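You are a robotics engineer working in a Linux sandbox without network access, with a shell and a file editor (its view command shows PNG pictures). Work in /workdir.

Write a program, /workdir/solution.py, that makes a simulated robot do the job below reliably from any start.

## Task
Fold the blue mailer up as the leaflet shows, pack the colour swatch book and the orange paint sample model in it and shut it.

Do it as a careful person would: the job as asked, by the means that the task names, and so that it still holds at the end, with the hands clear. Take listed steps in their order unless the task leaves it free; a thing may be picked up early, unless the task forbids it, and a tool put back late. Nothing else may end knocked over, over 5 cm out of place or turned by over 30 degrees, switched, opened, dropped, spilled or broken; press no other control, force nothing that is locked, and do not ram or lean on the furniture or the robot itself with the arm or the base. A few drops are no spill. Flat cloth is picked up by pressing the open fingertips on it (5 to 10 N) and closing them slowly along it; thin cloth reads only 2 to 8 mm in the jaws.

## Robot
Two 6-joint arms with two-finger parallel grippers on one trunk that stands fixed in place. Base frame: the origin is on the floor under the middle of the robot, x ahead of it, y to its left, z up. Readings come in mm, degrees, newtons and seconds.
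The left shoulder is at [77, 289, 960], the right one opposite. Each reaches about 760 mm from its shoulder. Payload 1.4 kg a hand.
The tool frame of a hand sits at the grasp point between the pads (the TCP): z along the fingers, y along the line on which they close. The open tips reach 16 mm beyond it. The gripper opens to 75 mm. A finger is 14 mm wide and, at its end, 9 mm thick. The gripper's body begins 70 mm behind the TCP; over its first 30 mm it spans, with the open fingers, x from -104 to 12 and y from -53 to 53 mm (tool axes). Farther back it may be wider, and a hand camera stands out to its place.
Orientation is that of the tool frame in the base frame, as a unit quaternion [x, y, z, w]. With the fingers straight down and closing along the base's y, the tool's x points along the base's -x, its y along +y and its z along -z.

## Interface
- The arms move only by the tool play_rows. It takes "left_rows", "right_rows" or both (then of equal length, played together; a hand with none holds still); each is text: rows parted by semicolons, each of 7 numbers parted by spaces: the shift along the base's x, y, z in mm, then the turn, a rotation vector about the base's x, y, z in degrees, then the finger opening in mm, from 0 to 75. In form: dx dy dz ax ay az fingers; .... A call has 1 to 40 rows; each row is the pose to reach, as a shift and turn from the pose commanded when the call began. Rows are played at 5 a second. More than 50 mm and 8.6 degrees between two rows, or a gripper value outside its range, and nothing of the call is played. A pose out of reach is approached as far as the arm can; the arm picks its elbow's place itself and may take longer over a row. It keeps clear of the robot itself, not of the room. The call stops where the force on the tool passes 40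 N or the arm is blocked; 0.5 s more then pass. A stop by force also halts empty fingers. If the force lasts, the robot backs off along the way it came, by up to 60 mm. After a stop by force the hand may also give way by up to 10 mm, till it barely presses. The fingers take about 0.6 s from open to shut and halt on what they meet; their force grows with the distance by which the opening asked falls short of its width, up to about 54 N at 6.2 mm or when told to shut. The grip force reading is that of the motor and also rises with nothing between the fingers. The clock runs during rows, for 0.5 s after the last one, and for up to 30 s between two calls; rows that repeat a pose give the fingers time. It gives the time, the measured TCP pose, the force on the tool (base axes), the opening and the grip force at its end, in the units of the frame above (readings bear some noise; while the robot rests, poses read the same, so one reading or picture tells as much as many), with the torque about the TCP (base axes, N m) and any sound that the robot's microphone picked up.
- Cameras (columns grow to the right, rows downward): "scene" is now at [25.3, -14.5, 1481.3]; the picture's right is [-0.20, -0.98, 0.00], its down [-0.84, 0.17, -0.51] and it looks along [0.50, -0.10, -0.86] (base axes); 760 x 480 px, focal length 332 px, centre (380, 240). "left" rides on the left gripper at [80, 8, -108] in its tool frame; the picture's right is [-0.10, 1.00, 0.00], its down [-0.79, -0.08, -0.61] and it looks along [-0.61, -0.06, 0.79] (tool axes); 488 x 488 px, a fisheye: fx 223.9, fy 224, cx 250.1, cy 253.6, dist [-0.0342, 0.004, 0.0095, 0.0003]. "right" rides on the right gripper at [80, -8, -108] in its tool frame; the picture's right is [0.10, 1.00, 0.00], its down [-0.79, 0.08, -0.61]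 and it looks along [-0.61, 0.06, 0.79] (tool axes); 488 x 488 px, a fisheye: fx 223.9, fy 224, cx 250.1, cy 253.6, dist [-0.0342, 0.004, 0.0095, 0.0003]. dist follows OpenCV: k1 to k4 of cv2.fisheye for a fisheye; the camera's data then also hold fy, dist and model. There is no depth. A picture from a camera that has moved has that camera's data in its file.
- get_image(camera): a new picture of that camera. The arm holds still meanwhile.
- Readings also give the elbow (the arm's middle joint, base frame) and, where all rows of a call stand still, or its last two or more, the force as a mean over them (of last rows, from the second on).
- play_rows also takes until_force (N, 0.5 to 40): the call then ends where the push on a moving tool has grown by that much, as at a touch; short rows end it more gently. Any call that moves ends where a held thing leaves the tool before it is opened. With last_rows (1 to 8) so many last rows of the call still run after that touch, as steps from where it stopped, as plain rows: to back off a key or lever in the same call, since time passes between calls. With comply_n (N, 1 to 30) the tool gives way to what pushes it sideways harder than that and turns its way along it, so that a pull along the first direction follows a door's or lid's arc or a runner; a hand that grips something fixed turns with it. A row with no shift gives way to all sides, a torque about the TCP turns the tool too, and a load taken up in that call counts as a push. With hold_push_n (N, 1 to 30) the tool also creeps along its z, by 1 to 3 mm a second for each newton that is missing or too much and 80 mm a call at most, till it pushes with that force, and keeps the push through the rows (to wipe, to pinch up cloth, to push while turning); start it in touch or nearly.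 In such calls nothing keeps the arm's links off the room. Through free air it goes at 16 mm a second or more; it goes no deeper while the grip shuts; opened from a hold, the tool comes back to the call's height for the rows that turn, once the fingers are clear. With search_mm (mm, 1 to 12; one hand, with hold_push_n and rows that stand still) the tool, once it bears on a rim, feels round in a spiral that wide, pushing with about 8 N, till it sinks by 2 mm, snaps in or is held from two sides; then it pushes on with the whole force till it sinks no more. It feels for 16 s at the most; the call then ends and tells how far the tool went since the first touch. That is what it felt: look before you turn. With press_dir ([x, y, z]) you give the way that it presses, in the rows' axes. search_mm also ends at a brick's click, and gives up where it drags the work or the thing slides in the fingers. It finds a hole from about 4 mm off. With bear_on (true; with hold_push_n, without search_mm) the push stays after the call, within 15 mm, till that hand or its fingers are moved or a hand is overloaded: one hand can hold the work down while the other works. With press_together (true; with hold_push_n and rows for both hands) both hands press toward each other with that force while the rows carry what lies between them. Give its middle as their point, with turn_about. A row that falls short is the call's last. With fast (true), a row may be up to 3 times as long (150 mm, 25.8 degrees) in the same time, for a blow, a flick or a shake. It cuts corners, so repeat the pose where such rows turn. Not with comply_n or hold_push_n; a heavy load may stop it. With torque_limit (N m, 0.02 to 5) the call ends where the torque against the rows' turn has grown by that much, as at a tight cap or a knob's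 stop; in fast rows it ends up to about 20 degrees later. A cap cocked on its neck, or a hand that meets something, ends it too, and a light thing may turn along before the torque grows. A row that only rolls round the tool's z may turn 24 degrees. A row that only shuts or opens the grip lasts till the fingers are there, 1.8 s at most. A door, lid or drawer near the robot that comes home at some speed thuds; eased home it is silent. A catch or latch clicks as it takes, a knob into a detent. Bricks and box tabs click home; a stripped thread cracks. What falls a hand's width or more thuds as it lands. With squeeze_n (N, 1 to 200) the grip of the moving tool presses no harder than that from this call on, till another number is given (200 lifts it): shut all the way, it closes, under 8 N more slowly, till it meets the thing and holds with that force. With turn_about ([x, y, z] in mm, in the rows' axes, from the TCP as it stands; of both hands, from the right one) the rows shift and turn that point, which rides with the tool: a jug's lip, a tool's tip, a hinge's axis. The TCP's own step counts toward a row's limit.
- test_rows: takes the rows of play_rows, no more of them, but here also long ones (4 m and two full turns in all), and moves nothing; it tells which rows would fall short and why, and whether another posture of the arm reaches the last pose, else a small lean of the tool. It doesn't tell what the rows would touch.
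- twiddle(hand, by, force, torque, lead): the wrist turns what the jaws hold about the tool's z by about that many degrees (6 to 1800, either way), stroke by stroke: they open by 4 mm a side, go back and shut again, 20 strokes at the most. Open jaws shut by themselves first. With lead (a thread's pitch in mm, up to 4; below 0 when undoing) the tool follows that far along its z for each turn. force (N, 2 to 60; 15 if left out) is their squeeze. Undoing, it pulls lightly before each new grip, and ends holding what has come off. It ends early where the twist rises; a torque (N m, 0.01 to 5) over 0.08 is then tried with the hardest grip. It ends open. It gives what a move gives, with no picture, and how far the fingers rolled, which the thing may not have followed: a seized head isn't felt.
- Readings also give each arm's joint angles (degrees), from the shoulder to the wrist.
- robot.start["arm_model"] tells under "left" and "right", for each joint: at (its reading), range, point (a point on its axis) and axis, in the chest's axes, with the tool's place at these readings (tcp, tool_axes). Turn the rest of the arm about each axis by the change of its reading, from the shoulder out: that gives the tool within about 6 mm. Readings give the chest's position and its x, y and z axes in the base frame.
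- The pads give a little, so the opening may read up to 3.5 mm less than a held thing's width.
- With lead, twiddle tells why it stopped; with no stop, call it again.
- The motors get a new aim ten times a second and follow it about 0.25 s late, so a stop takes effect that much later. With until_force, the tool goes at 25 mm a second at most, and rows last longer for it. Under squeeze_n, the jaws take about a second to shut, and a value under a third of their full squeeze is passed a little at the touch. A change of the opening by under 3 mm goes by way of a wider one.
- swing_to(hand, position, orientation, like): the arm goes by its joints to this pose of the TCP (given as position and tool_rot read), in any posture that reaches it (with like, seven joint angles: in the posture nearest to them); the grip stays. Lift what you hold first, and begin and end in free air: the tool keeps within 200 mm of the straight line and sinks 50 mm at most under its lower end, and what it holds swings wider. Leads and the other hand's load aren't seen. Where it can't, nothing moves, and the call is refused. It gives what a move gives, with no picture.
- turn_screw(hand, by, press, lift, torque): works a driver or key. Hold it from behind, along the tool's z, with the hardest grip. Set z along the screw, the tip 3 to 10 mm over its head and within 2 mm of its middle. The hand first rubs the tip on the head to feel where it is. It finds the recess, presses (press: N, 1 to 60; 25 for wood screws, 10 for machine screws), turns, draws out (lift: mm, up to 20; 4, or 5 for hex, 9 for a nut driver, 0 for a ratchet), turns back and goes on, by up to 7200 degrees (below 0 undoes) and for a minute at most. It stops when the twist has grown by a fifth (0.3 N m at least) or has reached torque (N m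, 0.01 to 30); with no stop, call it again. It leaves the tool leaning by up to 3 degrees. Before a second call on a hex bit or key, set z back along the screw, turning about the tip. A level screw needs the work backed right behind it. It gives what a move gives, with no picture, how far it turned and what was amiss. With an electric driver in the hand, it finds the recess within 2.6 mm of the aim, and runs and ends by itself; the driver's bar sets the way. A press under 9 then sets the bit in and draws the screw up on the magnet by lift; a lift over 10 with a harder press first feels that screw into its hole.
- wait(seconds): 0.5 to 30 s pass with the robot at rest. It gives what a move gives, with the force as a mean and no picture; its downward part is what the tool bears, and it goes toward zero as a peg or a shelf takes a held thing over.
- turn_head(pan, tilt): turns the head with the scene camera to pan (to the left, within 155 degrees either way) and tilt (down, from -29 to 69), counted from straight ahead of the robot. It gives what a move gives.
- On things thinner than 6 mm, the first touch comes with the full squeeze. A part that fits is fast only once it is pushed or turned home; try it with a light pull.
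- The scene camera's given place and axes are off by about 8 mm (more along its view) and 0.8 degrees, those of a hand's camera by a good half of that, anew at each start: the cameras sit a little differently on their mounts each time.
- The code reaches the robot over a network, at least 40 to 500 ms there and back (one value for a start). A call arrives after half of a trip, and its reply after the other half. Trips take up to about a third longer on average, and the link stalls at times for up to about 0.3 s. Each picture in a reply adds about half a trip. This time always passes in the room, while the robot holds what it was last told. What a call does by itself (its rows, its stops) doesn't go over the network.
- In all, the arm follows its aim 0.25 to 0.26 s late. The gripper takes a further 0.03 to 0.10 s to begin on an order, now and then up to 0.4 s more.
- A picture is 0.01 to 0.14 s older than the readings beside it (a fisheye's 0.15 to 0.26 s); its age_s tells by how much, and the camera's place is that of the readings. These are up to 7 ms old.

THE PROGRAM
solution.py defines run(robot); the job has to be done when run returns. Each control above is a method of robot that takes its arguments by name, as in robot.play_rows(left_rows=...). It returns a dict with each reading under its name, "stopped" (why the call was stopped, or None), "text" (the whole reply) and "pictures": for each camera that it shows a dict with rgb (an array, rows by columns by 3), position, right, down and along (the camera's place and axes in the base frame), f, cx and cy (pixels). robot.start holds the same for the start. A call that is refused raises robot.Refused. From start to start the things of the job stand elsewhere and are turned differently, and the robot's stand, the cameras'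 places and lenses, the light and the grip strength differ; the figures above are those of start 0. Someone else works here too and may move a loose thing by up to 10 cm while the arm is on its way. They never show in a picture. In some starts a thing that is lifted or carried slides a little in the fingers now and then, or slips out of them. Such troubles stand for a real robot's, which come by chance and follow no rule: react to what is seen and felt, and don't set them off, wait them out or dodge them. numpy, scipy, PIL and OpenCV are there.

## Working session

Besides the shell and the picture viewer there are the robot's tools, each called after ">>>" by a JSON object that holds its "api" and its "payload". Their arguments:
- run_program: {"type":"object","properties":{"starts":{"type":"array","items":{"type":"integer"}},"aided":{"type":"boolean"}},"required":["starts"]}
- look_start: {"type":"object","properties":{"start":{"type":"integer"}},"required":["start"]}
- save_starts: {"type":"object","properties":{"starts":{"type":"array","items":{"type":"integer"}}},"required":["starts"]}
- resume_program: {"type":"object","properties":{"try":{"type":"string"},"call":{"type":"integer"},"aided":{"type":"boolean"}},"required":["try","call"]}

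Start 0 reads:
t: 0.0
left_position: [314.6, 111.9, 953.6]
left_tool_rot: [0.002, 1.0, -0.003, 0.002]
left_force: [-0.5, 0.1, -0.3]
left_torque: [0.0, 0.03, -0.01]
left_opening: 75.0
left_finger_force: 0.0
left_joint angles: [32.1, 17.6, 0.0, 90.2, 71.8, 89.7, 31.9]
left_elbow: [146.5, 245.0, 1212.2]
right_position: [237.8, -494.6, 974.0]
right_tool_rot: [0.001, 1.0, -0.004, 0.002]
right_force: [0.8, 0.0, -0.7]
right_torque: [0.0, 0.0, 0.01]
right_opening: 75.2
right_finger_force: 0.1
right_joint angles: [-41.0, 4.6, 0.0, 101.1, 73.8, 90.3, -40.9]
right_elbow: [92.4, -325.8, 1224.2]
chest position: [0.1, -0.1, 960.0]
chest axes: [[1.0, -0.0004, 0.0], [0.0004, 1.0, 0.0], [0.0, 0.0, 1.0]]
head pan, tilt: [-11.5, 59.3]
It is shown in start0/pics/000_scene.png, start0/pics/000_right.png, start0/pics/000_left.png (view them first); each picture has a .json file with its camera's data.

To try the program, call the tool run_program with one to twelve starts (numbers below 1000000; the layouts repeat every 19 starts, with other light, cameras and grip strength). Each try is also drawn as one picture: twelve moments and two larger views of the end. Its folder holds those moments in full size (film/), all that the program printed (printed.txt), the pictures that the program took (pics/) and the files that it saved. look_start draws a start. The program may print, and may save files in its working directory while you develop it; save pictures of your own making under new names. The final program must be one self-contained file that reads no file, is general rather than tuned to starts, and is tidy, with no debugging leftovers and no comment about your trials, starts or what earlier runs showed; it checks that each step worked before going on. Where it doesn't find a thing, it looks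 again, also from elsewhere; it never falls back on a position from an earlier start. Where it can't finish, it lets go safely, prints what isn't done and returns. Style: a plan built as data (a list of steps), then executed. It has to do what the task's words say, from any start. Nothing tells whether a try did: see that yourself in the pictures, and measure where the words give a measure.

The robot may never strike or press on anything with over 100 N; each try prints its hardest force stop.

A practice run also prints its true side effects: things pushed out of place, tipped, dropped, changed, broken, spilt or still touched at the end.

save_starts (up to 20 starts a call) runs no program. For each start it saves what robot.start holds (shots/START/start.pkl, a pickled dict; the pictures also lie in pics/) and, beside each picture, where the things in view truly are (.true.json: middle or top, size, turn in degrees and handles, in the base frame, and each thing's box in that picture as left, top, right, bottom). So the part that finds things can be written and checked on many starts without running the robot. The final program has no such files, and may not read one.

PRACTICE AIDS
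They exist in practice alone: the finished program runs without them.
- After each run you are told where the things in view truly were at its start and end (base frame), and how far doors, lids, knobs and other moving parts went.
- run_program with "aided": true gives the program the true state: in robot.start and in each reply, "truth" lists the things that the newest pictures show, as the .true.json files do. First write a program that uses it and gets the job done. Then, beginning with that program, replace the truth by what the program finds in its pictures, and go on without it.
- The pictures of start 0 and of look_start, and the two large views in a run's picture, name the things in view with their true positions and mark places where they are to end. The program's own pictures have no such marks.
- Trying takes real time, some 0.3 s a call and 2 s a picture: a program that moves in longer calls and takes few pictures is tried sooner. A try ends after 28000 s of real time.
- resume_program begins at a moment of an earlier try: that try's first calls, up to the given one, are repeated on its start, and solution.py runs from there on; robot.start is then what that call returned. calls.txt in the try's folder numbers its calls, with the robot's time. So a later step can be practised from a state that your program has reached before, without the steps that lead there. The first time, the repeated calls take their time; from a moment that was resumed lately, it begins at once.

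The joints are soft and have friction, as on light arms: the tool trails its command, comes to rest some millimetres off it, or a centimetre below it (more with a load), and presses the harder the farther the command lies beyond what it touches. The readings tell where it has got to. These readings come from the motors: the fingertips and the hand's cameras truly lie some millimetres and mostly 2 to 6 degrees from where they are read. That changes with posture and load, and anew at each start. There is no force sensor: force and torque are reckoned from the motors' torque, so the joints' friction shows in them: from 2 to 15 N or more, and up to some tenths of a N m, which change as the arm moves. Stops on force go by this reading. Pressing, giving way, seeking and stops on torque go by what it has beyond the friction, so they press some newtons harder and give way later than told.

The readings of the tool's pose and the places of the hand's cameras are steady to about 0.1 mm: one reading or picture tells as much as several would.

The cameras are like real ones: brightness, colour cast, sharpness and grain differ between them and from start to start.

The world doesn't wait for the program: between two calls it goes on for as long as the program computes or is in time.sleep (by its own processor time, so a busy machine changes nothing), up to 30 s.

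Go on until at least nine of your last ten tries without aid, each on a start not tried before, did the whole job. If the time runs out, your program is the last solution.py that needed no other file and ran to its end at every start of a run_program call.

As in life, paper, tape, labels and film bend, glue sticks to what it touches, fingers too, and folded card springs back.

```bash
cd /workdir && ls -laR . | head -50 && cat start0/pics/*.json; nproc; free -g; python3 -c "import cv2, scipy, numpy; print(cv2.__version__, scipy.__version__, numpy.__version__)"; pip list 2>/dev/null
```

```text
.:
total 16
drwxr-xr-x  4 agent agent 4096 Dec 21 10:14 .
drwxr-xr-x 22 root  root  4096 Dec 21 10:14 ..
drwxr-xr-x  2 agent agent 4096 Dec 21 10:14 pics
drwxr-xr-x  3 agent agent 4096 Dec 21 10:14 start0

./pics:
total 8
drwxr-xr-x 2 agent agent 4096 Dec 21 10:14 .
drwxr-xr-x 4 agent agent 4096 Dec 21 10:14 ..

./start0:
total 12
drwxr-xr-x 3 agent agent 4096 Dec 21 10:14 .
drwxr-xr-x 4 agent agent 4096 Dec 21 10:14 ..
drwxr-xr-x 2 agent agent 4096 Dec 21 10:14 pics

./start0/pics:
total 1080
drwxr-xr-x 2 agent agent   4096 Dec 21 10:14 .
drwxr-xr-x 3 agent agent   4096 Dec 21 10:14 ..
-rw-r--r-- 1 agent agent    271 Jan  1  1970 000_left.json
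-rw-r--r-- 1 agent agent 294921 Jan  1  1970 000_left.png
-rw-r--r-- 1 agent agent    272 Jan  1  1970 000_right.json
-rw-r--r-- 1 agent agent 289558 Jan  1  1970 000_right.png
-rw-r--r-- 1 agent agent    193 Jan  1  1970 000_scene.json
-rw-r--r-- 1 agent agent 494987 Jan  1  1970 000_scene.png
{"position": [235.0, 121.0, 1060.6], "right": [0.1009, 0.9948, -0.0068], "down": [0.7844, -0.0753, 0.6158], "along": [0.612, -0.0675, -0.788], "f": 223.9, "cx": 250.1, "cy": 253.6, "fy": 224.0, "dist": [-0.0342, 0.004, 0.0095, 0.0003], "model": "fisheye", "age_s": 0.197}{"position": [157.6, -500.3, 1082.1], "right": [-0.096, 0.9954, -0.0095], "down": [0.7852, 0.0815, 0.6138], "along": [0.6117, 0.0514, -0.7894], "f": 223.9, "cx": 250.1, "cy": 253.6, "fy": 224.0, "dist": [-0.0342, 0.004, 0.0095, 0.0003], "model": "fisheye", "age_s": 0.255}{"position": [25.3, -14.5, 1481.3], "right": [-0.1999, -0.9798, 0.0], "down": [-0.8426, 0.1719, -0.5104], "along": [0.5001, -0.102, -0.86], "f": 332.1, "cx": 380.0, "cy": 240.0, "age_s": 0.046}2
               total        used        free      shared  buff/cache   available
Mem:               3           0           3           0           0           3
Swap:              0           0           0
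4.12.0 1.16.1 2.3.5
```

View /workdir/start0/pics/000_scene.png

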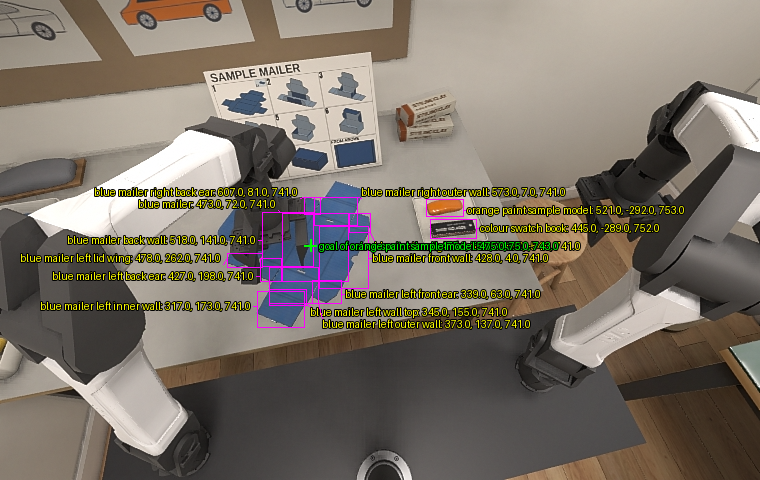

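View /workdir/start0/pics/000_right.png

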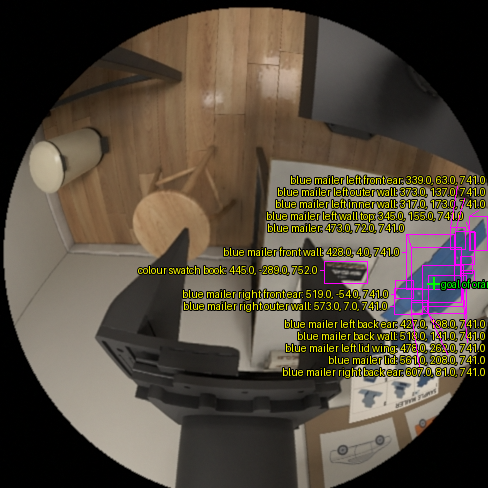

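View /workdir/start0/pics/000_left.png

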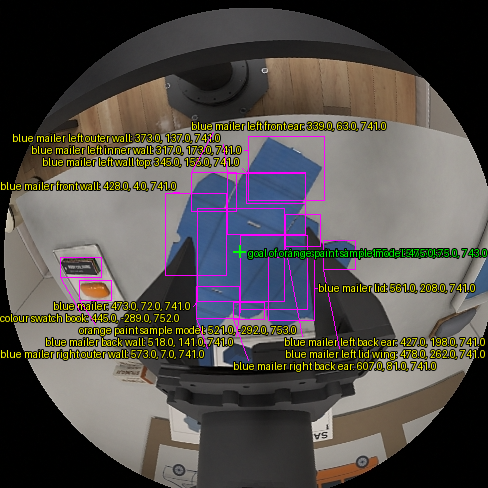

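>>> {"api": "save_starts", "payload": {"starts": [0,1,2,3,4,5,6,7,8,9,10,11,12,13,14,15,16,17,18]}}

```text
shots/0: start.pkl, pics/000_scene.true.json, pics/000_right.true.json, pics/000_left.true.json
shots/1: start.pkl, pics/000_scene.true.json, pics/000_right.true.json, pics/000_left.true.json
shots/2: start.pkl, pics/000_scene.true.json, pics/000_right.true.json, pics/000_left.true.json
shots/3: start.pkl, pics/000_scene.true.json, pics/000_right.true.json, pics/000_left.true.json
shots/4: start.pkl, pics/000_scene.true.json, pics/000_right.true.json, pics/000_left.true.json
shots/5: start.pkl, pics/000_scene.true.json, pics/000_right.true.json, pics/000_left.true.json
shots/6: start.pkl, pics/000_scene.true.json, pics/000_right.true.json, pics/000_left.true.json
shots/7: start.pkl, pics/000_scene.true.json, pics/000_right.true.json, pics/000_left.true.json
shots/8: start.pkl, pics/000_scene.true.json, pics/000_right.true.json, pics/000_left.true.json
shots/9: start.pkl, pics/000_scene.true.json, pics/000_right.true.json, pics/000_left.true.json
shots/10: start.pkl, pics/000_scene.true.json, pics/000_right.true.json, pics/000_left.true.json
shots/11: start.pkl, pics/000_scene.true.json, pics/000_right.true.json, pics/000_left.true.json
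shots/12: start.pkl, pics/000_scene.true.json, pics/000_right.true.json, pics/000_left.true.json
shots/13: start.pkl, pics/000_scene.true.json, pics/000_right.true.json, pics/000_left.true.json
shots/14: start.pkl, pics/000_scene.true.json, pics/000_right.true.json, pics/000_left.true.json
shots/15: start.pkl, pics/000_scene.true.json, pics/000_right.true.json, pics/000_left.true.json
shots/16: start.pkl, pics/000_scene.true.json, pics/000_right.true.json, pics/000_left.true.json
shots/17: start.pkl, pics/000_scene.true.json, pics/000_right.true.json, pics/000_left.true.json
shots/18: start.pkl, pics/000_scene.true.json, pics/000_right.true.json, pics/000_left.true.json
```

```bash
cd /workdir && ls -R shots/0 && cat shots/0/pics/000_scene.true.json && python3 -c "
import pickle
s=pickle.load(open('shots/0/start.pkl','rb'))
for k,v in s.items():
    if k=='pictures':
        for c,p in v.items(): print(c,{a:(b if a!='rgb' else b.shape) for a,b in p.items()})
    else: print(k,':',v)
"
```

```text
shots/0:
pics
start.pkl

shots/0/pics:
000_left.json
000_left.png
000_left.true.json
000_right.json
000_right.png
000_right.true.json
000_scene.json
000_scene.png
000_scene.true.json
{"time_s": 0.0, "things": [{"name": "blue mailer", "centre": [473.0, 72.0, 741.0], "size": [176.0, 103.0, 3.0], "yaw": -33.0, "tilt": 0, "foot_top_z": [740.0, 743.0], "box": [282, 213, 348, 281]}, {"name": "colour swatch book", "centre": [445.0, -289.0, 752.0], "size": [115.0, 36.0, 16.0], "yaw": 86.0, "tilt": 0, "foot_top_z": [744.0, 760.0], "box": [430, 219, 476, 238]}, {"name": "blue mailer inside", "top": [475.0, 75.0, 743.0], "size": [132.0, 76.0], "yaw": -33.0}, {"name": "orange paint sample model", "centre": [521.0, -292.0, 753.0], "size": [100.0, 42.0, 19.0], "yaw": 91.0, "tilt": 0, "foot_top_z":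 [744.0, 763.0], "box": [426, 199, 463, 216]}, {"name": "blue mailer left wall top", "centre": [345.0, 155.0, 741.0], "moves": "turns", "axis": [0.54, 0.84, 0.0], "pivot": [348.0, 153.0, 741.0], "now": -0.0, "shut_open": [90.0, 0.0], "box": [269, 289, 306, 305]}, {"name": "blue mailer left inner wall", "centre": [317.0, 173.0, 741.0], "handles": [[298.0, 185.0, 741.0]], "moves": "turns", "axis": [0.54, 0.84, 0.0], "pivot": [342.0, 157.0, 741.0], "now": -0.0, "shut_open": [90.0, 0.0], "box": [257, 291, 304, 327]}, {"name": "blue mailer left outer wall", "centre": [373.0, 137.0, 741.0], "moves": "turns", "axis": [0.54, 0.84, 0.0], "pivot": [399.0, 120.0, 741.0], "now": -0.0, "shut_open": [90.0, 0.0], "box": [269, 267, 318, 303]}, {"name": "blue mailer left front ear", "centre": [339.0, 63.0, 741.0], "handles": [[327.0, 75.0, 741.0]], "moves": "turns", "axis": [0.54, 0.84, 0.0], "pivot": [357.0, 49.0, 741.0], "now": -0.0, "shut_open": [90.0, 0.0], "box": [312, 280, 341, 303]}, {"name": "blue mailer left back ear", "centre": [427.0, 198.0, 741.0], "handles": [[410.0, 204.0, 741.0]], "moves": "turns", "axis": [0.54, 0.84, 0.0], "pivot": [447.0, 188.0, 741.0], "now": 0.0, "shut_open": [90.0, 0.0], "box": [260, 258, 281, 281]}, {"name": "blue mailer front wall", "centre": [428.0, 4.0, 741.0], "moves": "turns", "axis": [-0.84, 0.54, 0.0], "pivot": [445.0, 29.0, 741.0], "now": 0.0, "shut_open": [90.0, 0.0], "box": [319, 226, 368, 288]}, {"name": "blue mailer back wall", "centre": [518.0, 141.0, 741.0], "moves": "turns", "axis": [0.84, -0.54, 0.0], "pivot": [501.0, 115.0, 741.0], "now": -0.0, "shut_open": [90.0, 0.0], "box": [262, 212, 313, 266]}, {"name": "blue mailer left lid wing", "centre": [478.0, 262.0, 741.0], "handles": [[465.0, 283.0, 741.0]], "moves": "turns", "axis": [0.54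, 0.84, 0.0], "pivot": [496.0, 249.0, 741.0], "now": 0.0, "shut_open": [90.0, 0.0], "box": [227, 253, 262, 267]}, {"name": "blue mailer lid", "centre": [561.0, 208.0, 741.0], "moves": "turns", "axis": [0.84, -0.54, 0.0], "pivot": [534.0, 166.0, 741.0], "now": -0.0, "shut_open": [90.0, 0.0]}, {"name": "blue mailer right front ear", "centre": [519.0, -54.0, 741.0], "handles": [[536.0, -60.0, 741.0]], "moves": "turns", "axis": [-0.54, -0.84, 0.0], "pivot": [499.0, -44.0, 741.0], "now": -0.0, "shut_open": [90.0, 0.0], "box": [349, 213, 370, 232]}, {"name": "blue mailer right outer wall", "centre": [573.0, 7.0, 741.0], "moves": "turns", "axis": [-0.54, -0.84, 0.0], "pivot": [547.0, 24.0, 741.0], "now": -0.0, "shut_open": [90.0, 0.0], "box": [314, 197, 357, 225]}, {"name": "blue mailer right back ear", "centre": [607.0, 81.0, 741.0], "handles": [[619.0, 69.0, 741.0]], "moves": "turns", "axis": [-0.54, -0.84, 0.0], "pivot": [589.0, 95.0, 741.0], "now": 0.0, "shut_open": [90.0, 0.0], "box": [304, 197, 320, 214]}]}stopped : None
text : t: 0.0
left_position: [314.6, 111.9, 953.6]
left_tool_rot: [0.002, 1.0, -0.003, 0.002]
left_force: [-0.5, 0.1, -0.3]
left_torque: [0.0, 0.03, -0.01]
left_opening: 75.0
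left_finger_force: 0.0
left_joint angles: [32.1, 17.6, 0.0, 90.2, 71.8, 89.7, 31.9]
left_elbow: [146.5, 245.0, 1212.2]
right_position: [237.8, -494.6, 974.0]
right_tool_rot: [0.001, 1.0, -0.004, 0.002]
right_force: [0.8, 0.0, -0.7]
right_torque: [0.0, 0.0, 0.01]
right_opening: 75.2
right_finger_force: 0.1
right_joint angles: [-41.0, 4.6, 0.0, 101.1, 73.8, 90.3, -40.9]
right_elbow: [92.4, -325.8, 1224.2]
chest position: [0.1, -0.1, 960.0]
chest axes: [[1.0, -0.0004, 0.0], [0.0004, 1.0, 0.0], [0.0, 0.0, 1.0]]
head pan, tilt: [-11.5, 59.3]
t : 0.0
left_position : [314.6, 111.9, 953.6]
left_tool_rot : [0.002, 1.0, -0.003, 0.002]
left_force : [-0.5, 0.1, -0.3]
left_torque : [0.0, 0.03, -0.01]
left_opening : 75.0
left_finger_force : 0.0
left_joint angles : [32.1, 17.6, 0.0, 90.2, 71.8, 89.7, 31.9]
left_elbow : [146.5, 245.0, 1212.2]
right_position : [237.8, -494.6, 974.0]
right_tool_rot : [0.001, 1.0, -0.004, 0.002]
right_force : [0.8, 0.0, -0.7]
right_torque : [0.0, 0.0, 0.01]
right_opening : 75.2
right_finger_force : 0.1
right_joint angles : [-41.0, 4.6, 0.0, 101.1, 73.8, 90.3, -40.9]
right_elbow : [92.4, -325.8, 1224.2]
chest position : [0.1, -0.1, 960.0]
chest axes : [[1.0, -0.0004, 0.0], [0.0004, 1.0, 0.0], [0.0, 0.0, 1.0]]
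head pan, tilt : [-11.5, 59.3]
scene {'position': array([  25.3,  -14.5, 1481.3]), 'right': array([-0.1999, -0.9798,  0.    ]), 'down': array([-0.8426,  0.1719, -0.5104]), 'along': array([ 0.5001, -0.102 , -0.86  ]), 'f': 332.1, 'cx': 380.0, 'cy': 240.0, 'age_s': 0.046, 'rgb': (480, 760, 3)}
right {'position': array([ 157.6, -500.3, 1082.1]), 'right': array([-0.096 ,  0.9954, -0.0095]), 'down': array([0.7852, 0.0815, 0.6138]), 'along': array([ 0.6117,  0.0514, -0.7894]), 'f': 223.9, 'cx': 250.1, 'cy': 253.6, 'fy': 224.0, 'dist': array([-0.0342,  0.004 ,  0.0095,  0.0003]), 'model': 'fisheye', 'age_s': 0.255, 'rgb': (488, 488, 3)}
left {'position': array([ 235. ,  121. , 1060.6]), 'right': array([ 0.1009,  0.9948, -0.0068]), 'down': array([ 0.7844, -0.0753,  0.6158]), 'along': array([ 0.612 , -0.0675, -0.788 ]), 'f': 223.9, 'cx': 250.1, 'cy': 253.6, 'fy': 224.0, 'dist': array([-0.0342,  0.004 ,  0.0095,  0.0003]), 'model': 'fisheye', 'age_s': 0.197, 'rgb': (488, 488, 3)}
arm_model : {'left': {'at': [32.09, 17.57, 0.0, 90.22, 71.8, 89.73, 31.9], 'range': [[-148.0, 173.0], [-88.0, 118.0], [0.0, 0.0], [2.0, 175.0], [-88.0, 88.0], [2.0, 178.0], [-118.0, 118.0]], 'point': [[60.0, 300.0, -40.9], [76.9, 289.4, 0.0], [76.9, 289.4, 0.0], [144.4, 247.0, 251.7], [357.6, 113.4, 234.0], [391.5, 92.1, 160.3], [358.2, 112.8, 124.7]], 'axis': [[0.0, 0.0, -1.0], [0.5312, 0.8472, 0.0], [0.0, 0.0, 0.0], [0.5312, 0.8472, 0.0], [0.5312, 0.8472, 0.0], [0.8472, -0.5312, 0.0072], [-0.0036, 0.0079, 1.0]], 'slides': [False, False, False, False, False, False, False], 'tcp': [314.7, 111.9, -6.5], 'tool_axes': [[-1.0, 0.0033, -0.0037], [0.0033, 1.0, -0.0078], [0.0036, -0.0079, -1.0]]}, 'right': {'at': [-41.03, 4.61, 0.0, 101.11, 73.79, 90.3, -40.94], 'range': [[-148.0, 173.0], [-88.0, 118.0], [0.0, 0.0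], [2.0, 175.0], [-88.0, 88.0], [2.0, 178.0], [-118.0, 118.0]], 'point': [[60.0, -300.0, -40.9], [75.1, -313.1, 0.0], [75.1, -313.1, 0.0], [91.1, -327.0, 263.1], [281.3, -492.5, 254.5], [311.6, -518.9, 180.8], [281.9, -493.3, 145.2]], 'axis': [[0.0, 0.0, 1.0], [0.6564, 0.7544, 0.0], [0.0, 0.0, 0.0], [0.6564, 0.7544, 0.0], [0.6564, 0.7544, 0.0], [-0.7544, 0.6564, -0.0085], [0.0029, -0.0096, -1.0]], 'slides': [False, False, False, False, False, False, False], 'tcp': [238.2, -494.5, 14.1], 'tool_axes': [[-1.0, 0.0015, -0.0029], [0.0015, 1.0, -0.0096], [0.0029, -0.0096, -1.0]]}}
```

View /workdir/shots/0/pics/000_scene.png

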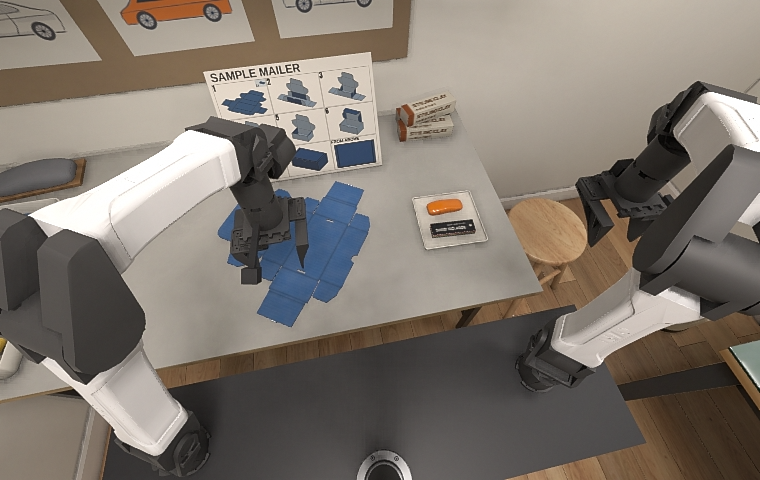

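```bash
cd /workdir && mkdir -p v && python3 -c "
import cv2, numpy as np, json
ims=[cv2.imread(f'shots/{i}/pics/000_scene.png') for i in range(19)]
ims.append(np.zeros_like(ims[0]))
for i,im in enumerate(ims): cv2.putText(im,str(i),(10,40),0,1.2,(0,255,255),3)
for k in range(4):
    sub=ims[k*6:k*6+6]
    while len(sub)<6: sub.append(np.zeros_like(ims[0]))
    cv2.imwrite(f'v/m{k}.png',np.vstack([np.hstack(sub[j*2:j*2+2]) for j in range(3)]))
import pickle
for i in range(19):
    T={}
    for c in ['scene','left','right']:
        for t in json.load(open(f'shots/{i}/pics/000_{c}.true.json'))['things']: T[t['name']]=t
    s=pickle.load(open(f'shots/{i}/start.pkl','rb'))
    print(i,[ (n,T[n].get('centre'),T[n].get('size'),T[n].get('yaw')) for n in T if 'size' in T[n] and 'inside' not in n], s['left_position'], s['right_position'], s['head pan, tilt'])
"
```

```text
0 [('blue mailer', [473.0, 72.0, 741.0], [176.0, 103.0, 3.0], -33.0), ('colour swatch book', [445.0, -289.0, 752.0], [115.0, 36.0, 16.0], 86.0), ('orange paint sample model', [521.0, -292.0, 753.0], [100.0, 42.0, 19.0], 91.0)] [314.6, 111.9, 953.6] [237.8, -494.6, 974.0] [-11.5, 59.3]
1 [('blue mailer', [414.0, 288.0, 741.0], [176.0, 103.0, 3.0], 150.0), ('colour swatch book', [315.0, -129.0, 752.0], [115.0, 36.0, 16.0], 47.0), ('orange paint sample model', [373.0, -179.0, 753.0], [100.0, 42.0, 19.0], 52.0), ('white sample tray', [343.0, -153.0, 745.0], [170.0, 170.0, 10.0], 49.0)] [210.4, 515.3, 973.1] [268.8, -42.0, 953.5] [10.5, 58.2]
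2 [('blue mailer', [333.0, 200.0, 741.0], [176.0, 103.0, 3.0], -67.0), ('colour swatch book', [461.0, -184.0, 752.0], [115.0, 36.0, 16.0], -60.0), ('orange paint sample model', [396.0, -224.0, 753.0], [100.0, 42.0, 19.0], -55.0)] [359.6, 244.6, 953.3] [277.0, -441.3, 953.3] [-3.9, 64.1]
3 [('blue mailer', [411.0, 312.0, 741.0], [176.0, 103.0, 3.0], -73.0), ('colour swatch book', [502.0, -52.0, 752.0], [115.0, 36.0, 16.0], -116.0), ('orange paint sample model', [433.0, -22.0, 753.0], [100.0, 42.0, 19.0], -111.0)] [280.0, 276.9, 1013.1] [307.2, -377.6, 948.9] [9.0, 50.3]
4 [('blue mailer', [452.0, 178.0, 741.0], [176.0, 103.0, 3.0], -66.0), ('colour swatch book', [567.0, -295.0, 752.0], [115.0, 36.0, 16.0], -179.0), ('orange paint sample model', [562.0, -219.0, 753.0], [100.0, 42.0, 19.0], -174.0)] [359.3, 161.6, 953.2] [328.8, -521.3, 953.1] [-5.3, 58.1]
5 [('blue mailer', [428.0, 197.0, 741.0], [176.0, 103.0, 3.0], -106.0), ('colour swatch book', [508.0, -290.0, 752.0], [115.0, 36.0, 16.0], -148.0), ('orange paint sample model', [466.0, -227.0, 753.0], [100.0, 42.0, 19.0], -143.0)] [346.9, 188.3, 953.5] [334.3, -516.0, 952.6] [-12.1, 59.2]
6 [('blue mailer', [481.0, 114.0, 741.0], [176.0, 103.0, 3.0], -77.0), ('colour swatch book', [475.0, -227.0, 752.0], [115.0, 36.0, 16.0], -91.0), ('orange paint sample model', [399.0, -228.0, 753.0], [100.0, 42.0, 19.0], -86.0)] [360.9, 162.8, 953.9] [254.8, -474.0, 993.0] [-10.4, 60.4]
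7 [('blue mailer', [377.0, 293.0, 741.0], [176.0, 103.0, 3.0], -120.0), ('colour swatch book', [551.0, -155.0, 752.0], [115.0, 36.0, 16.0], -147.0), ('orange paint sample model', [508.0, -93.0, 753.0], [100.0, 42.0, 19.0], -142.0)] [298.5, 256.7, 1015.4] [379.7, -441.8, 949.9] [22.4, 61.1]
8 [('blue mailer', [421.0, 258.0, 741.0], [176.0, 103.0, 3.0], -178.0), ('colour swatch book', [315.0, -107.0, 752.0], [115.0, 36.0, 16.0], 8.0), ('orange paint sample model', [328.0, -182.0, 753.0], [100.0, 42.0, 19.0], 13.0)] [306.3, 250.4, 1019.0] [295.4, -409.1, 1001.4] [5.3, 63.8]
9 [('blue mailer', [462.0, 254.0, 741.0], [176.0, 103.0, 3.0], -53.0), ('colour swatch book', [508.0, -80.0, 752.0], [115.0, 36.0, 16.0], 168.0), ('orange paint sample model', [521.0, -5.0, 753.0], [100.0, 42.0, 19.0], 173.0)] [338.5, 250.4, 1017.4] [299.2, -402.4, 979.4] [6.4, 59.3]
10 [('blue mailer', [439.0, 159.0, 741.0], [176.0, 103.0, 3.0], -115.0), ('colour swatch book', [530.0, -186.0, 752.0], [115.0, 36.0, 16.0], -82.0), ('orange paint sample model', [455.0, -199.0, 753.0], [100.0, 42.0, 19.0], -77.0)] [306.6, 130.8, 953.5] [335.3, -513.9, 952.8] [18.3, 48.9]
11 [('blue mailer', [512.0, 85.0, 741.0], [176.0, 103.0, 3.0], 43.0), ('colour swatch book', [416.0, -222.0, 752.0], [115.0, 36.0, 16.0], 142.0), ('orange paint sample model', [460.0, -160.0, 753.0], [100.0, 42.0, 19.0], 147.0), ('white sample tray', [437.0, -192.0, 745.0], [170.0, 170.0, 10.0], 144.0)] [338.6, 510.6, 953.1] [339.5, -200.4, 953.4] [-4.3, 58.6]
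12 [('blue mailer', [490.0, 245.0, 741.0], [176.0, 103.0, 3.0], -73.0), ('colour swatch book', [487.0, -173.0, 752.0], [115.0, 36.0, 16.0], 144.0), ('orange paint sample model', [529.0, -110.0, 753.0], [100.0, 42.0, 19.0], 149.0), ('white sample tray', [507.0, -143.0, 745.0], [170.0, 170.0, 10.0], 146.0)] [229.5, 495.5, 1018.7] [287.9, -423.9, 972.0] [-3.8, 56.3]
13 [('blue mailer', [310.0, 294.0, 741.0], [176.0, 103.0, 3.0], -123.0), ('colour swatch book', [466.0, -165.0, 752.0], [115.0, 36.0, 16.0], -146.0), ('orange paint sample model', [422.0, -103.0, 753.0], [100.0, 42.0, 19.0], -141.0)] [326.7, 321.2, 1000.3] [302.9, -391.2, 950.1] [7.9, 64.7]
14 [('blue mailer', [427.0, 276.0, 741.0], [176.0, 103.0, 3.0], -70.0), ('colour swatch book', [502.0, -77.0, 752.0], [115.0, 36.0, 16.0], -67.0), ('orange paint sample model', [434.0, -110.0, 753.0], [100.0, 42.0, 19.0], -62.0)] [314.9, 290.4, 971.9] [300.3, -401.8, 950.1] [5.2, 60.2]
15 [('blue mailer', [366.0, 271.0, 741.0], [176.0, 103.0, 3.0], -47.0), ('colour swatch book', [269.0, -11.0, 752.0], [115.0, 36.0, 16.0], 104.0), ('orange paint sample model', [342.0, 11.0, 753.0], [100.0, 42.0, 19.0], 109.0)] [322.3, 350.5, 953.1] [312.0, -360.6, 948.9] [48.8, 68.8]
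16 [('blue mailer', [379.0, 108.0, 741.0], [176.0, 103.0, 3.0], -80.0), ('colour swatch book', [533.0, -203.0, 752.0], [115.0, 36.0, 16.0], 93.0), ('orange paint sample model', [609.0, -196.0, 753.0], [100.0, 42.0, 19.0], 98.0)] [313.3, 118.6, 953.2] [321.3, -534.8, 953.2] [15.5, 68.8]
17 [('blue mailer', [429.0, 126.0, 741.0], [176.0, 103.0, 3.0], 138.0), ('colour swatch book', [385.0, -326.0, 752.0], [115.0, 36.0, 16.0], 168.0), ('orange paint sample model', [398.0, -251.0, 753.0], [100.0, 42.0, 19.0], 173.0), ('white sample tray', [391.0, -290.0, 745.0], [170.0, 170.0, 10.0], 170.0)] [316.2, 103.7, 953.7] [353.4, -175.6, 953.4] [-11.9, 62.1]
18 [('blue mailer', [461.0, 132.0, 741.0], [176.0, 103.0, 3.0], -63.0), ('colour swatch book', [522.0, -256.0, 752.0], [115.0, 36.0, 16.0], -155.0), ('orange paint sample model', [487.0, -188.0, 753.0], [100.0, 42.0, 19.0], -150.0)] [320.4, 94.7, 954.6] [322.4, -529.2, 954.4] [10.6, 61.9]
```

View /workdir/v/m0.png

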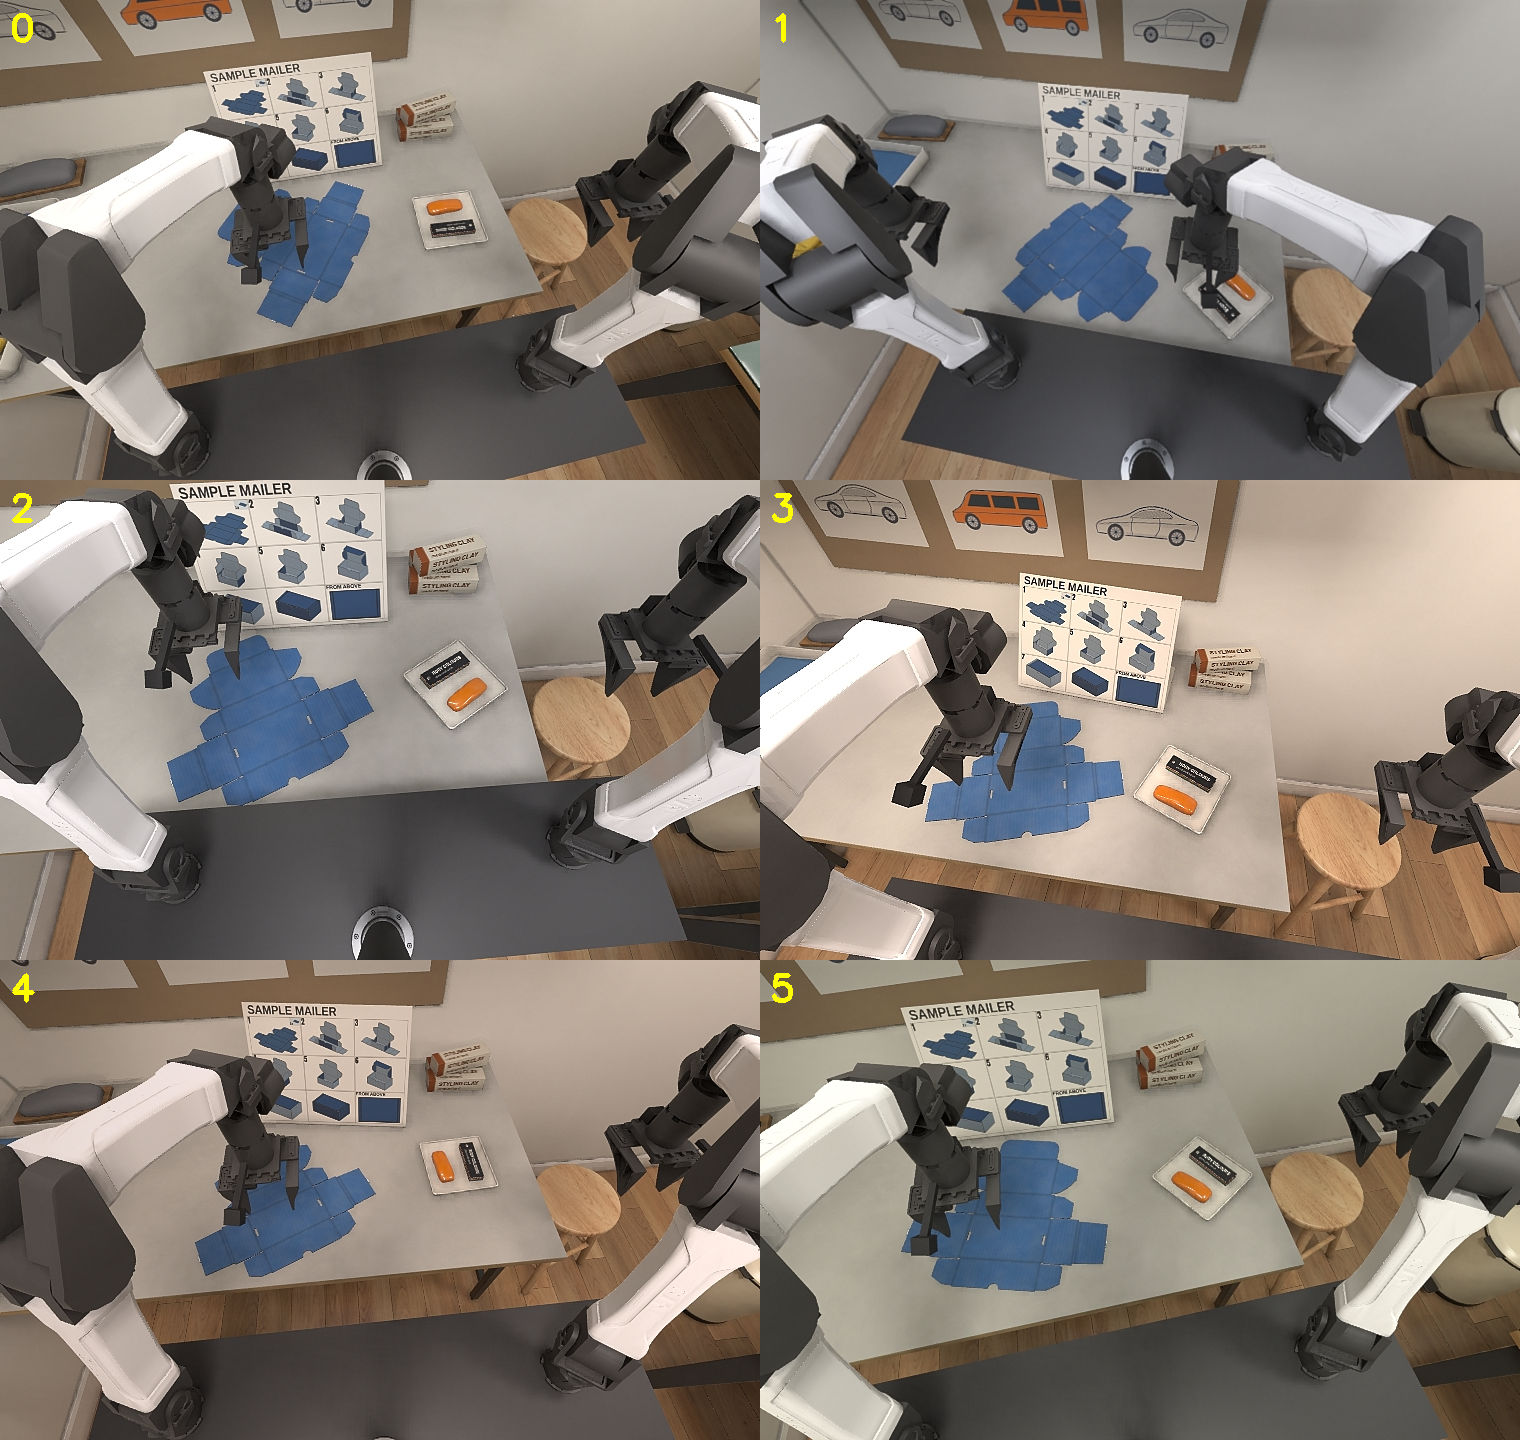

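View /workdir/v/m1.png

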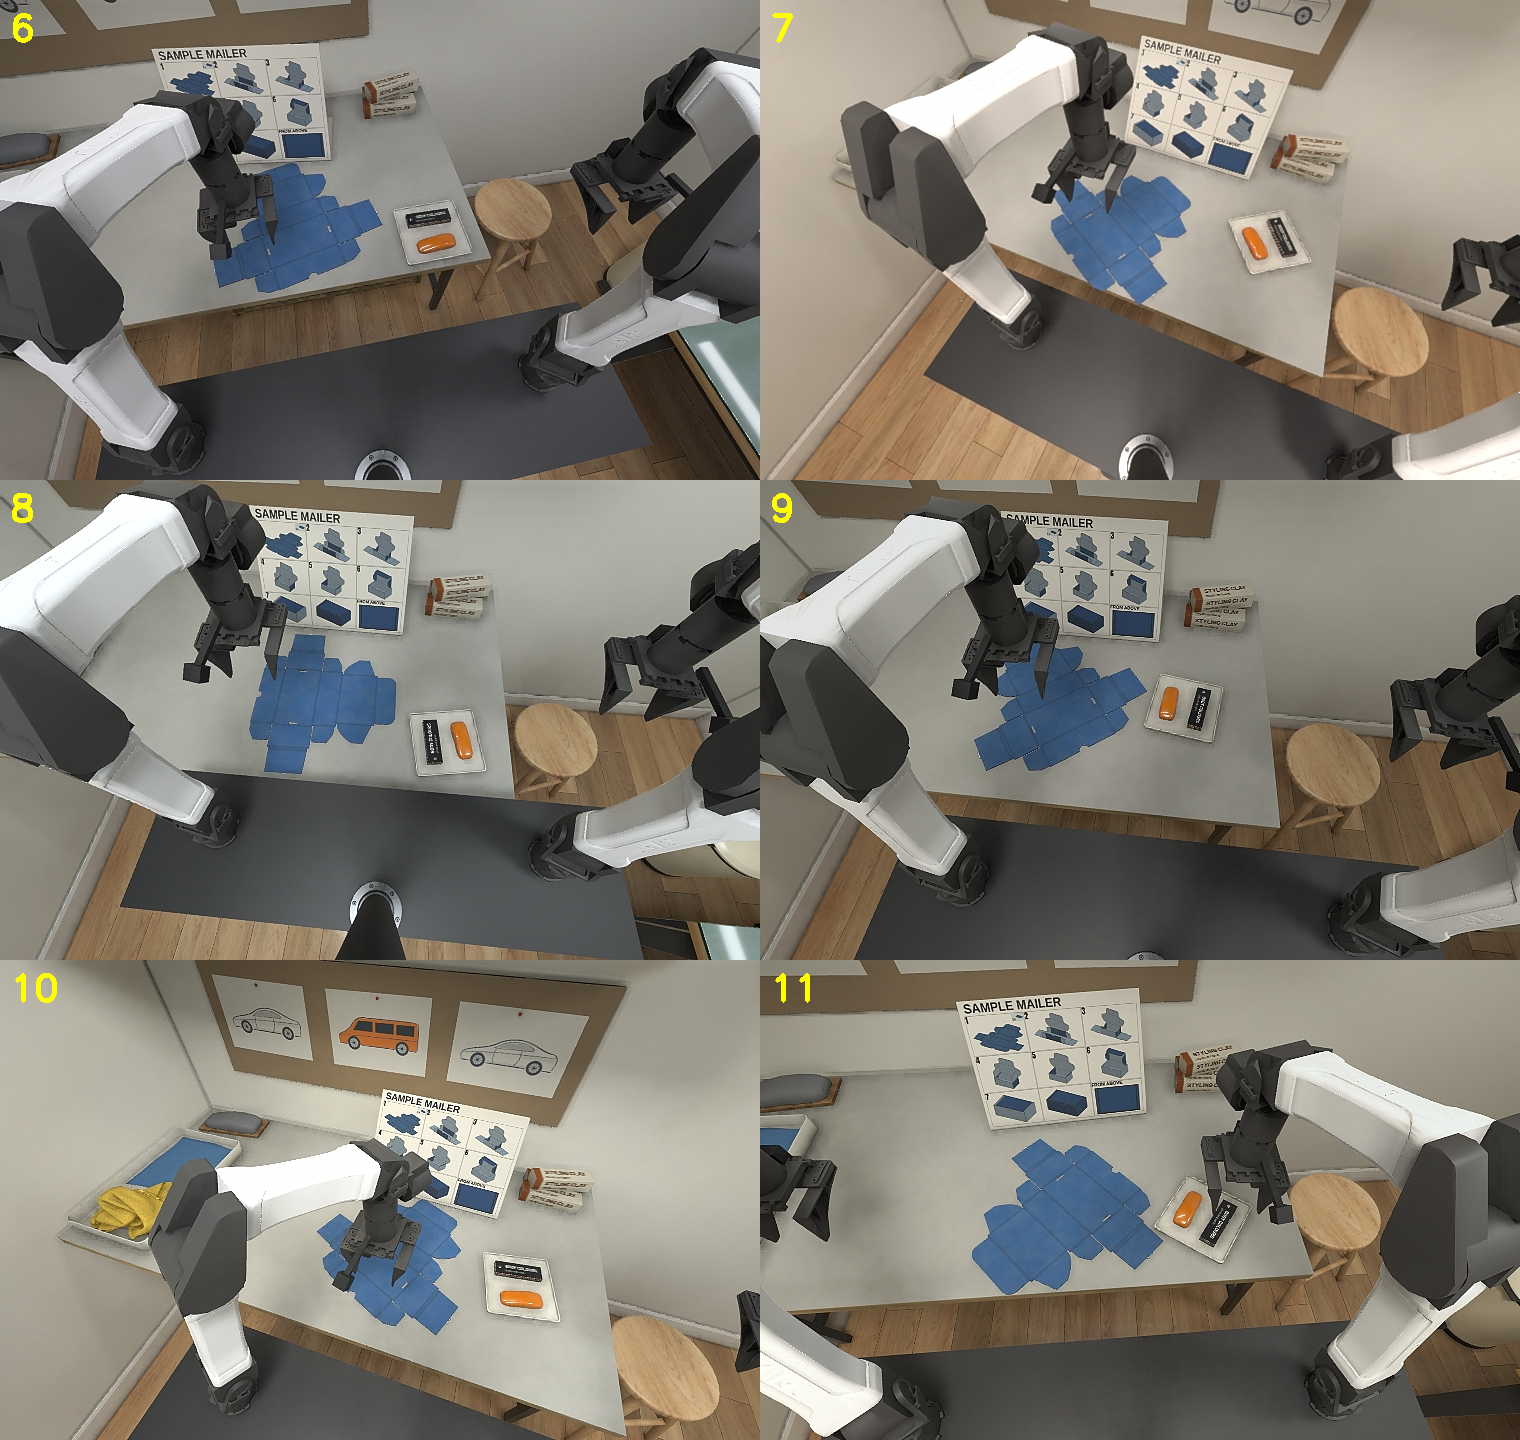

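View /workdir/v/m2.png

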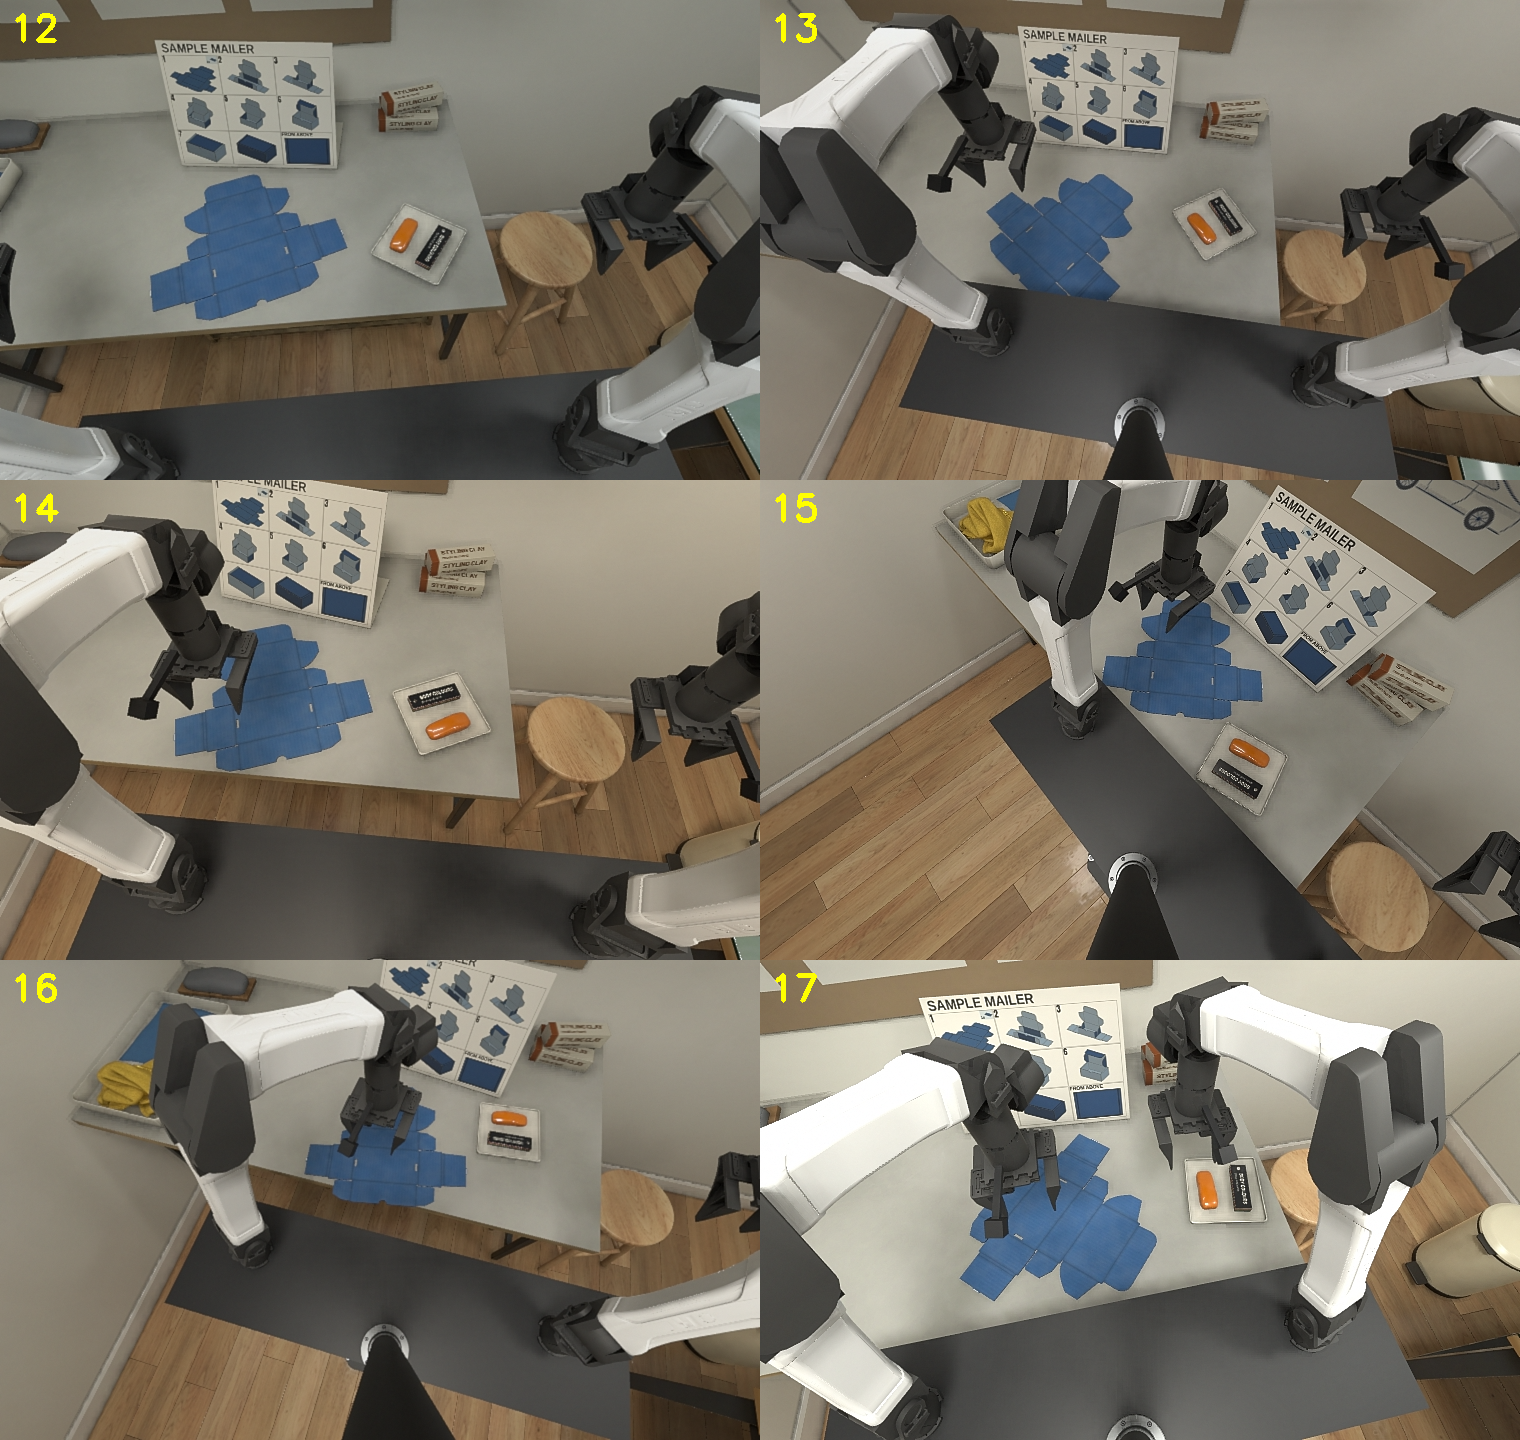

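```bash
cd /workdir && python3 -c "
import cv2, numpy as np, json
from collections import defaultdict
D=defaultdict(list)
for i in range(19):
    T={}
    for c in ['scene','left','right']:
        for t in json.load(open(f'shots/{i}/pics/000_{c}.true.json'))['things']: T[t['name']]=t
    m=T['blue mailer']; c=np.array(m['centre']); 
    a=T.get('blue mailer front wall')
    # yaw from pivots
    y=np.radians(m['yaw']); R=np.array([[np.cos(y),np.sin(y),0],[-np.sin(y),np.cos(y),0],[0,0,1]])
    for n,t in T.items():
        if 'pivot' in t:
            D[n].append(np.r_[R@(np.array(t['centre'])-c),R@(np.array(t['pivot'])-c),R@np.array(t['axis']),R@(np.array(t['handles'][0])-c) if 'handles' in t else [0,0,0],t['shut_open'],t['now']])
        if 'inside' in n: D[n].append(np.r_[R@(np.array(t['top'])-c),t['size']])
    print(i,[n for n in T if 'mailer' not in n])
np.set_printoptions(precision=1,suppress=True,linewidth=200)
for n,v in sorted(D.items()): print(n,len(v),np.mean(v,0))
im=cv2.imread('shots/2/pics/000_scene.png')[0:160,160:400]
im2=cv2.imread('shots/3/pics/000_scene.png')[85:245,230:470]
im3=cv2.imread('shots/12/pics/000_scene.png')[25:185,130:370]
im4=cv2.imread('shots/11/pics/000_scene.png')[20:180,180:420]
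cv2.imwrite('v/leaf.png',cv2.resize(np.vstack([np.hstack([im,im2]),np.hstack([im3,im4])]),None,fx=3.5,fy=3.5,interpolation=cv2.INTER_CUBIC))
"
```

```text
0 ['colour swatch book', 'orange paint sample model']
1 ['colour swatch book', 'orange paint sample model', 'white sample tray']
2 ['colour swatch book', 'orange paint sample model']
3 ['colour swatch book', 'orange paint sample model']
4 ['colour swatch book', 'orange paint sample model']
5 ['colour swatch book', 'orange paint sample model']
6 ['colour swatch book', 'orange paint sample model']
7 ['colour swatch book', 'orange paint sample model']
8 ['colour swatch book', 'orange paint sample model']
9 ['colour swatch book', 'orange paint sample model']
10 ['colour swatch book', 'orange paint sample model']
11 ['colour swatch book', 'orange paint sample model', 'white sample tray']
12 ['colour swatch book', 'orange paint sample model', 'white sample tray']
13 ['colour swatch book', 'orange paint sample model']
14 ['colour swatch book', 'orange paint sample model']
15 ['colour swatch book', 'orange paint sample model']
16 ['colour swatch book', 'orange paint sample model']
17 ['colour swatch book', 'orange paint sample model', 'white sample tray']
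18 ['colour swatch book', 'orange paint sample model']
blue mailer back wall 17 [-0.  82.2  0.  -0.  51.4  0.   1.   0.   0.   0.   0.   0.  90.   0.   0. ]
blue mailer front wall 17 [  0.1 -81.6   0.    0.2 -51.4   0.   -1.   -0.    0.    0.    0.    0.   90.    0.    0. ]
blue mailer inside 19 [  0.1   4.2   2.  132.   76. ]
blue mailer left back ear 19 [-107.4   80.5    0.   -84.9   82.7    0.    -0.     1.     0.  -124.3   76.6    0.    90.     0.     0. ]
blue mailer left front ear 17 [-107.3  -80.5    0.   -84.7  -82.6    0.    -0.     1.     0.  -124.3  -76.7    0.    90.     0.     0. ]
blue mailer left inner wall 14 [-185.6    0.1    0.  -156.1    0.2    0.    -0.     1.     0.  -208.3    0.1    0.    90.     0.     0. ]
blue mailer left lid wing 9 [ -99.2  162.4    0.   -77.   160.9    0.    -0.     1.     0.  -121.1  172.5    0.    90.     0.     0. ]
blue mailer left outer wall 17 [-118.9    0.     0.   -88.3    0.1    0.    -0.     1.     0.     0.     0.     0.    90.     0.     0. ]
blue mailer left wall top 15 [-152.8    0.1    0.  -149.1    0.2    0.    -0.     1.     0.     0.     0.     0.    90.     0.     0. ]
blue mailer lid 9 [  0.1 162.3   0.    0.3 112.4   0.    1.    0.    0.    0.    0.    0.   90.    0.    0. ]
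blue mailer right back ear 18 [107.5  80.7   0.   85.1  82.7   0.    0.   -1.    0.  124.4  76.8   0.   90.    0.    0. ]
blue mailer right front ear 16 [107.6 -80.5   0.   85.1 -82.6   0.    0.   -1.    0.  124.7 -76.5   0.   90.    0.    0. ]
blue mailer right inner wall 11 [186.1   0.4   0.  156.3   0.3   0.    0.   -1.    0.  208.2   0.3   0.   90.    0.    0. ]
blue mailer right lid wing 7 [ 99.2 162.4   0.   77.1 160.9   0.    0.   -1.    0.  121.  172.6   0.   90.    0.    0. ]
blue mailer right outer wall 17 [119.2   0.    0.   88.3   0.    0.    0.   -1.    0.    0.    0.    0.   90.    0.    0. ]
blue mailer right wall top 13 [153.    0.1   0.  149.5   0.1   0.    0.   -1.    0.    0.    0.    0.   90.    0.    0. ]
blue mailer tuck flap 3 [ -0.2 239.1   0.   -0.3 212.    0.    1.    0.    0.   -0.5 258.    0.   90.    0.    0. ]
```

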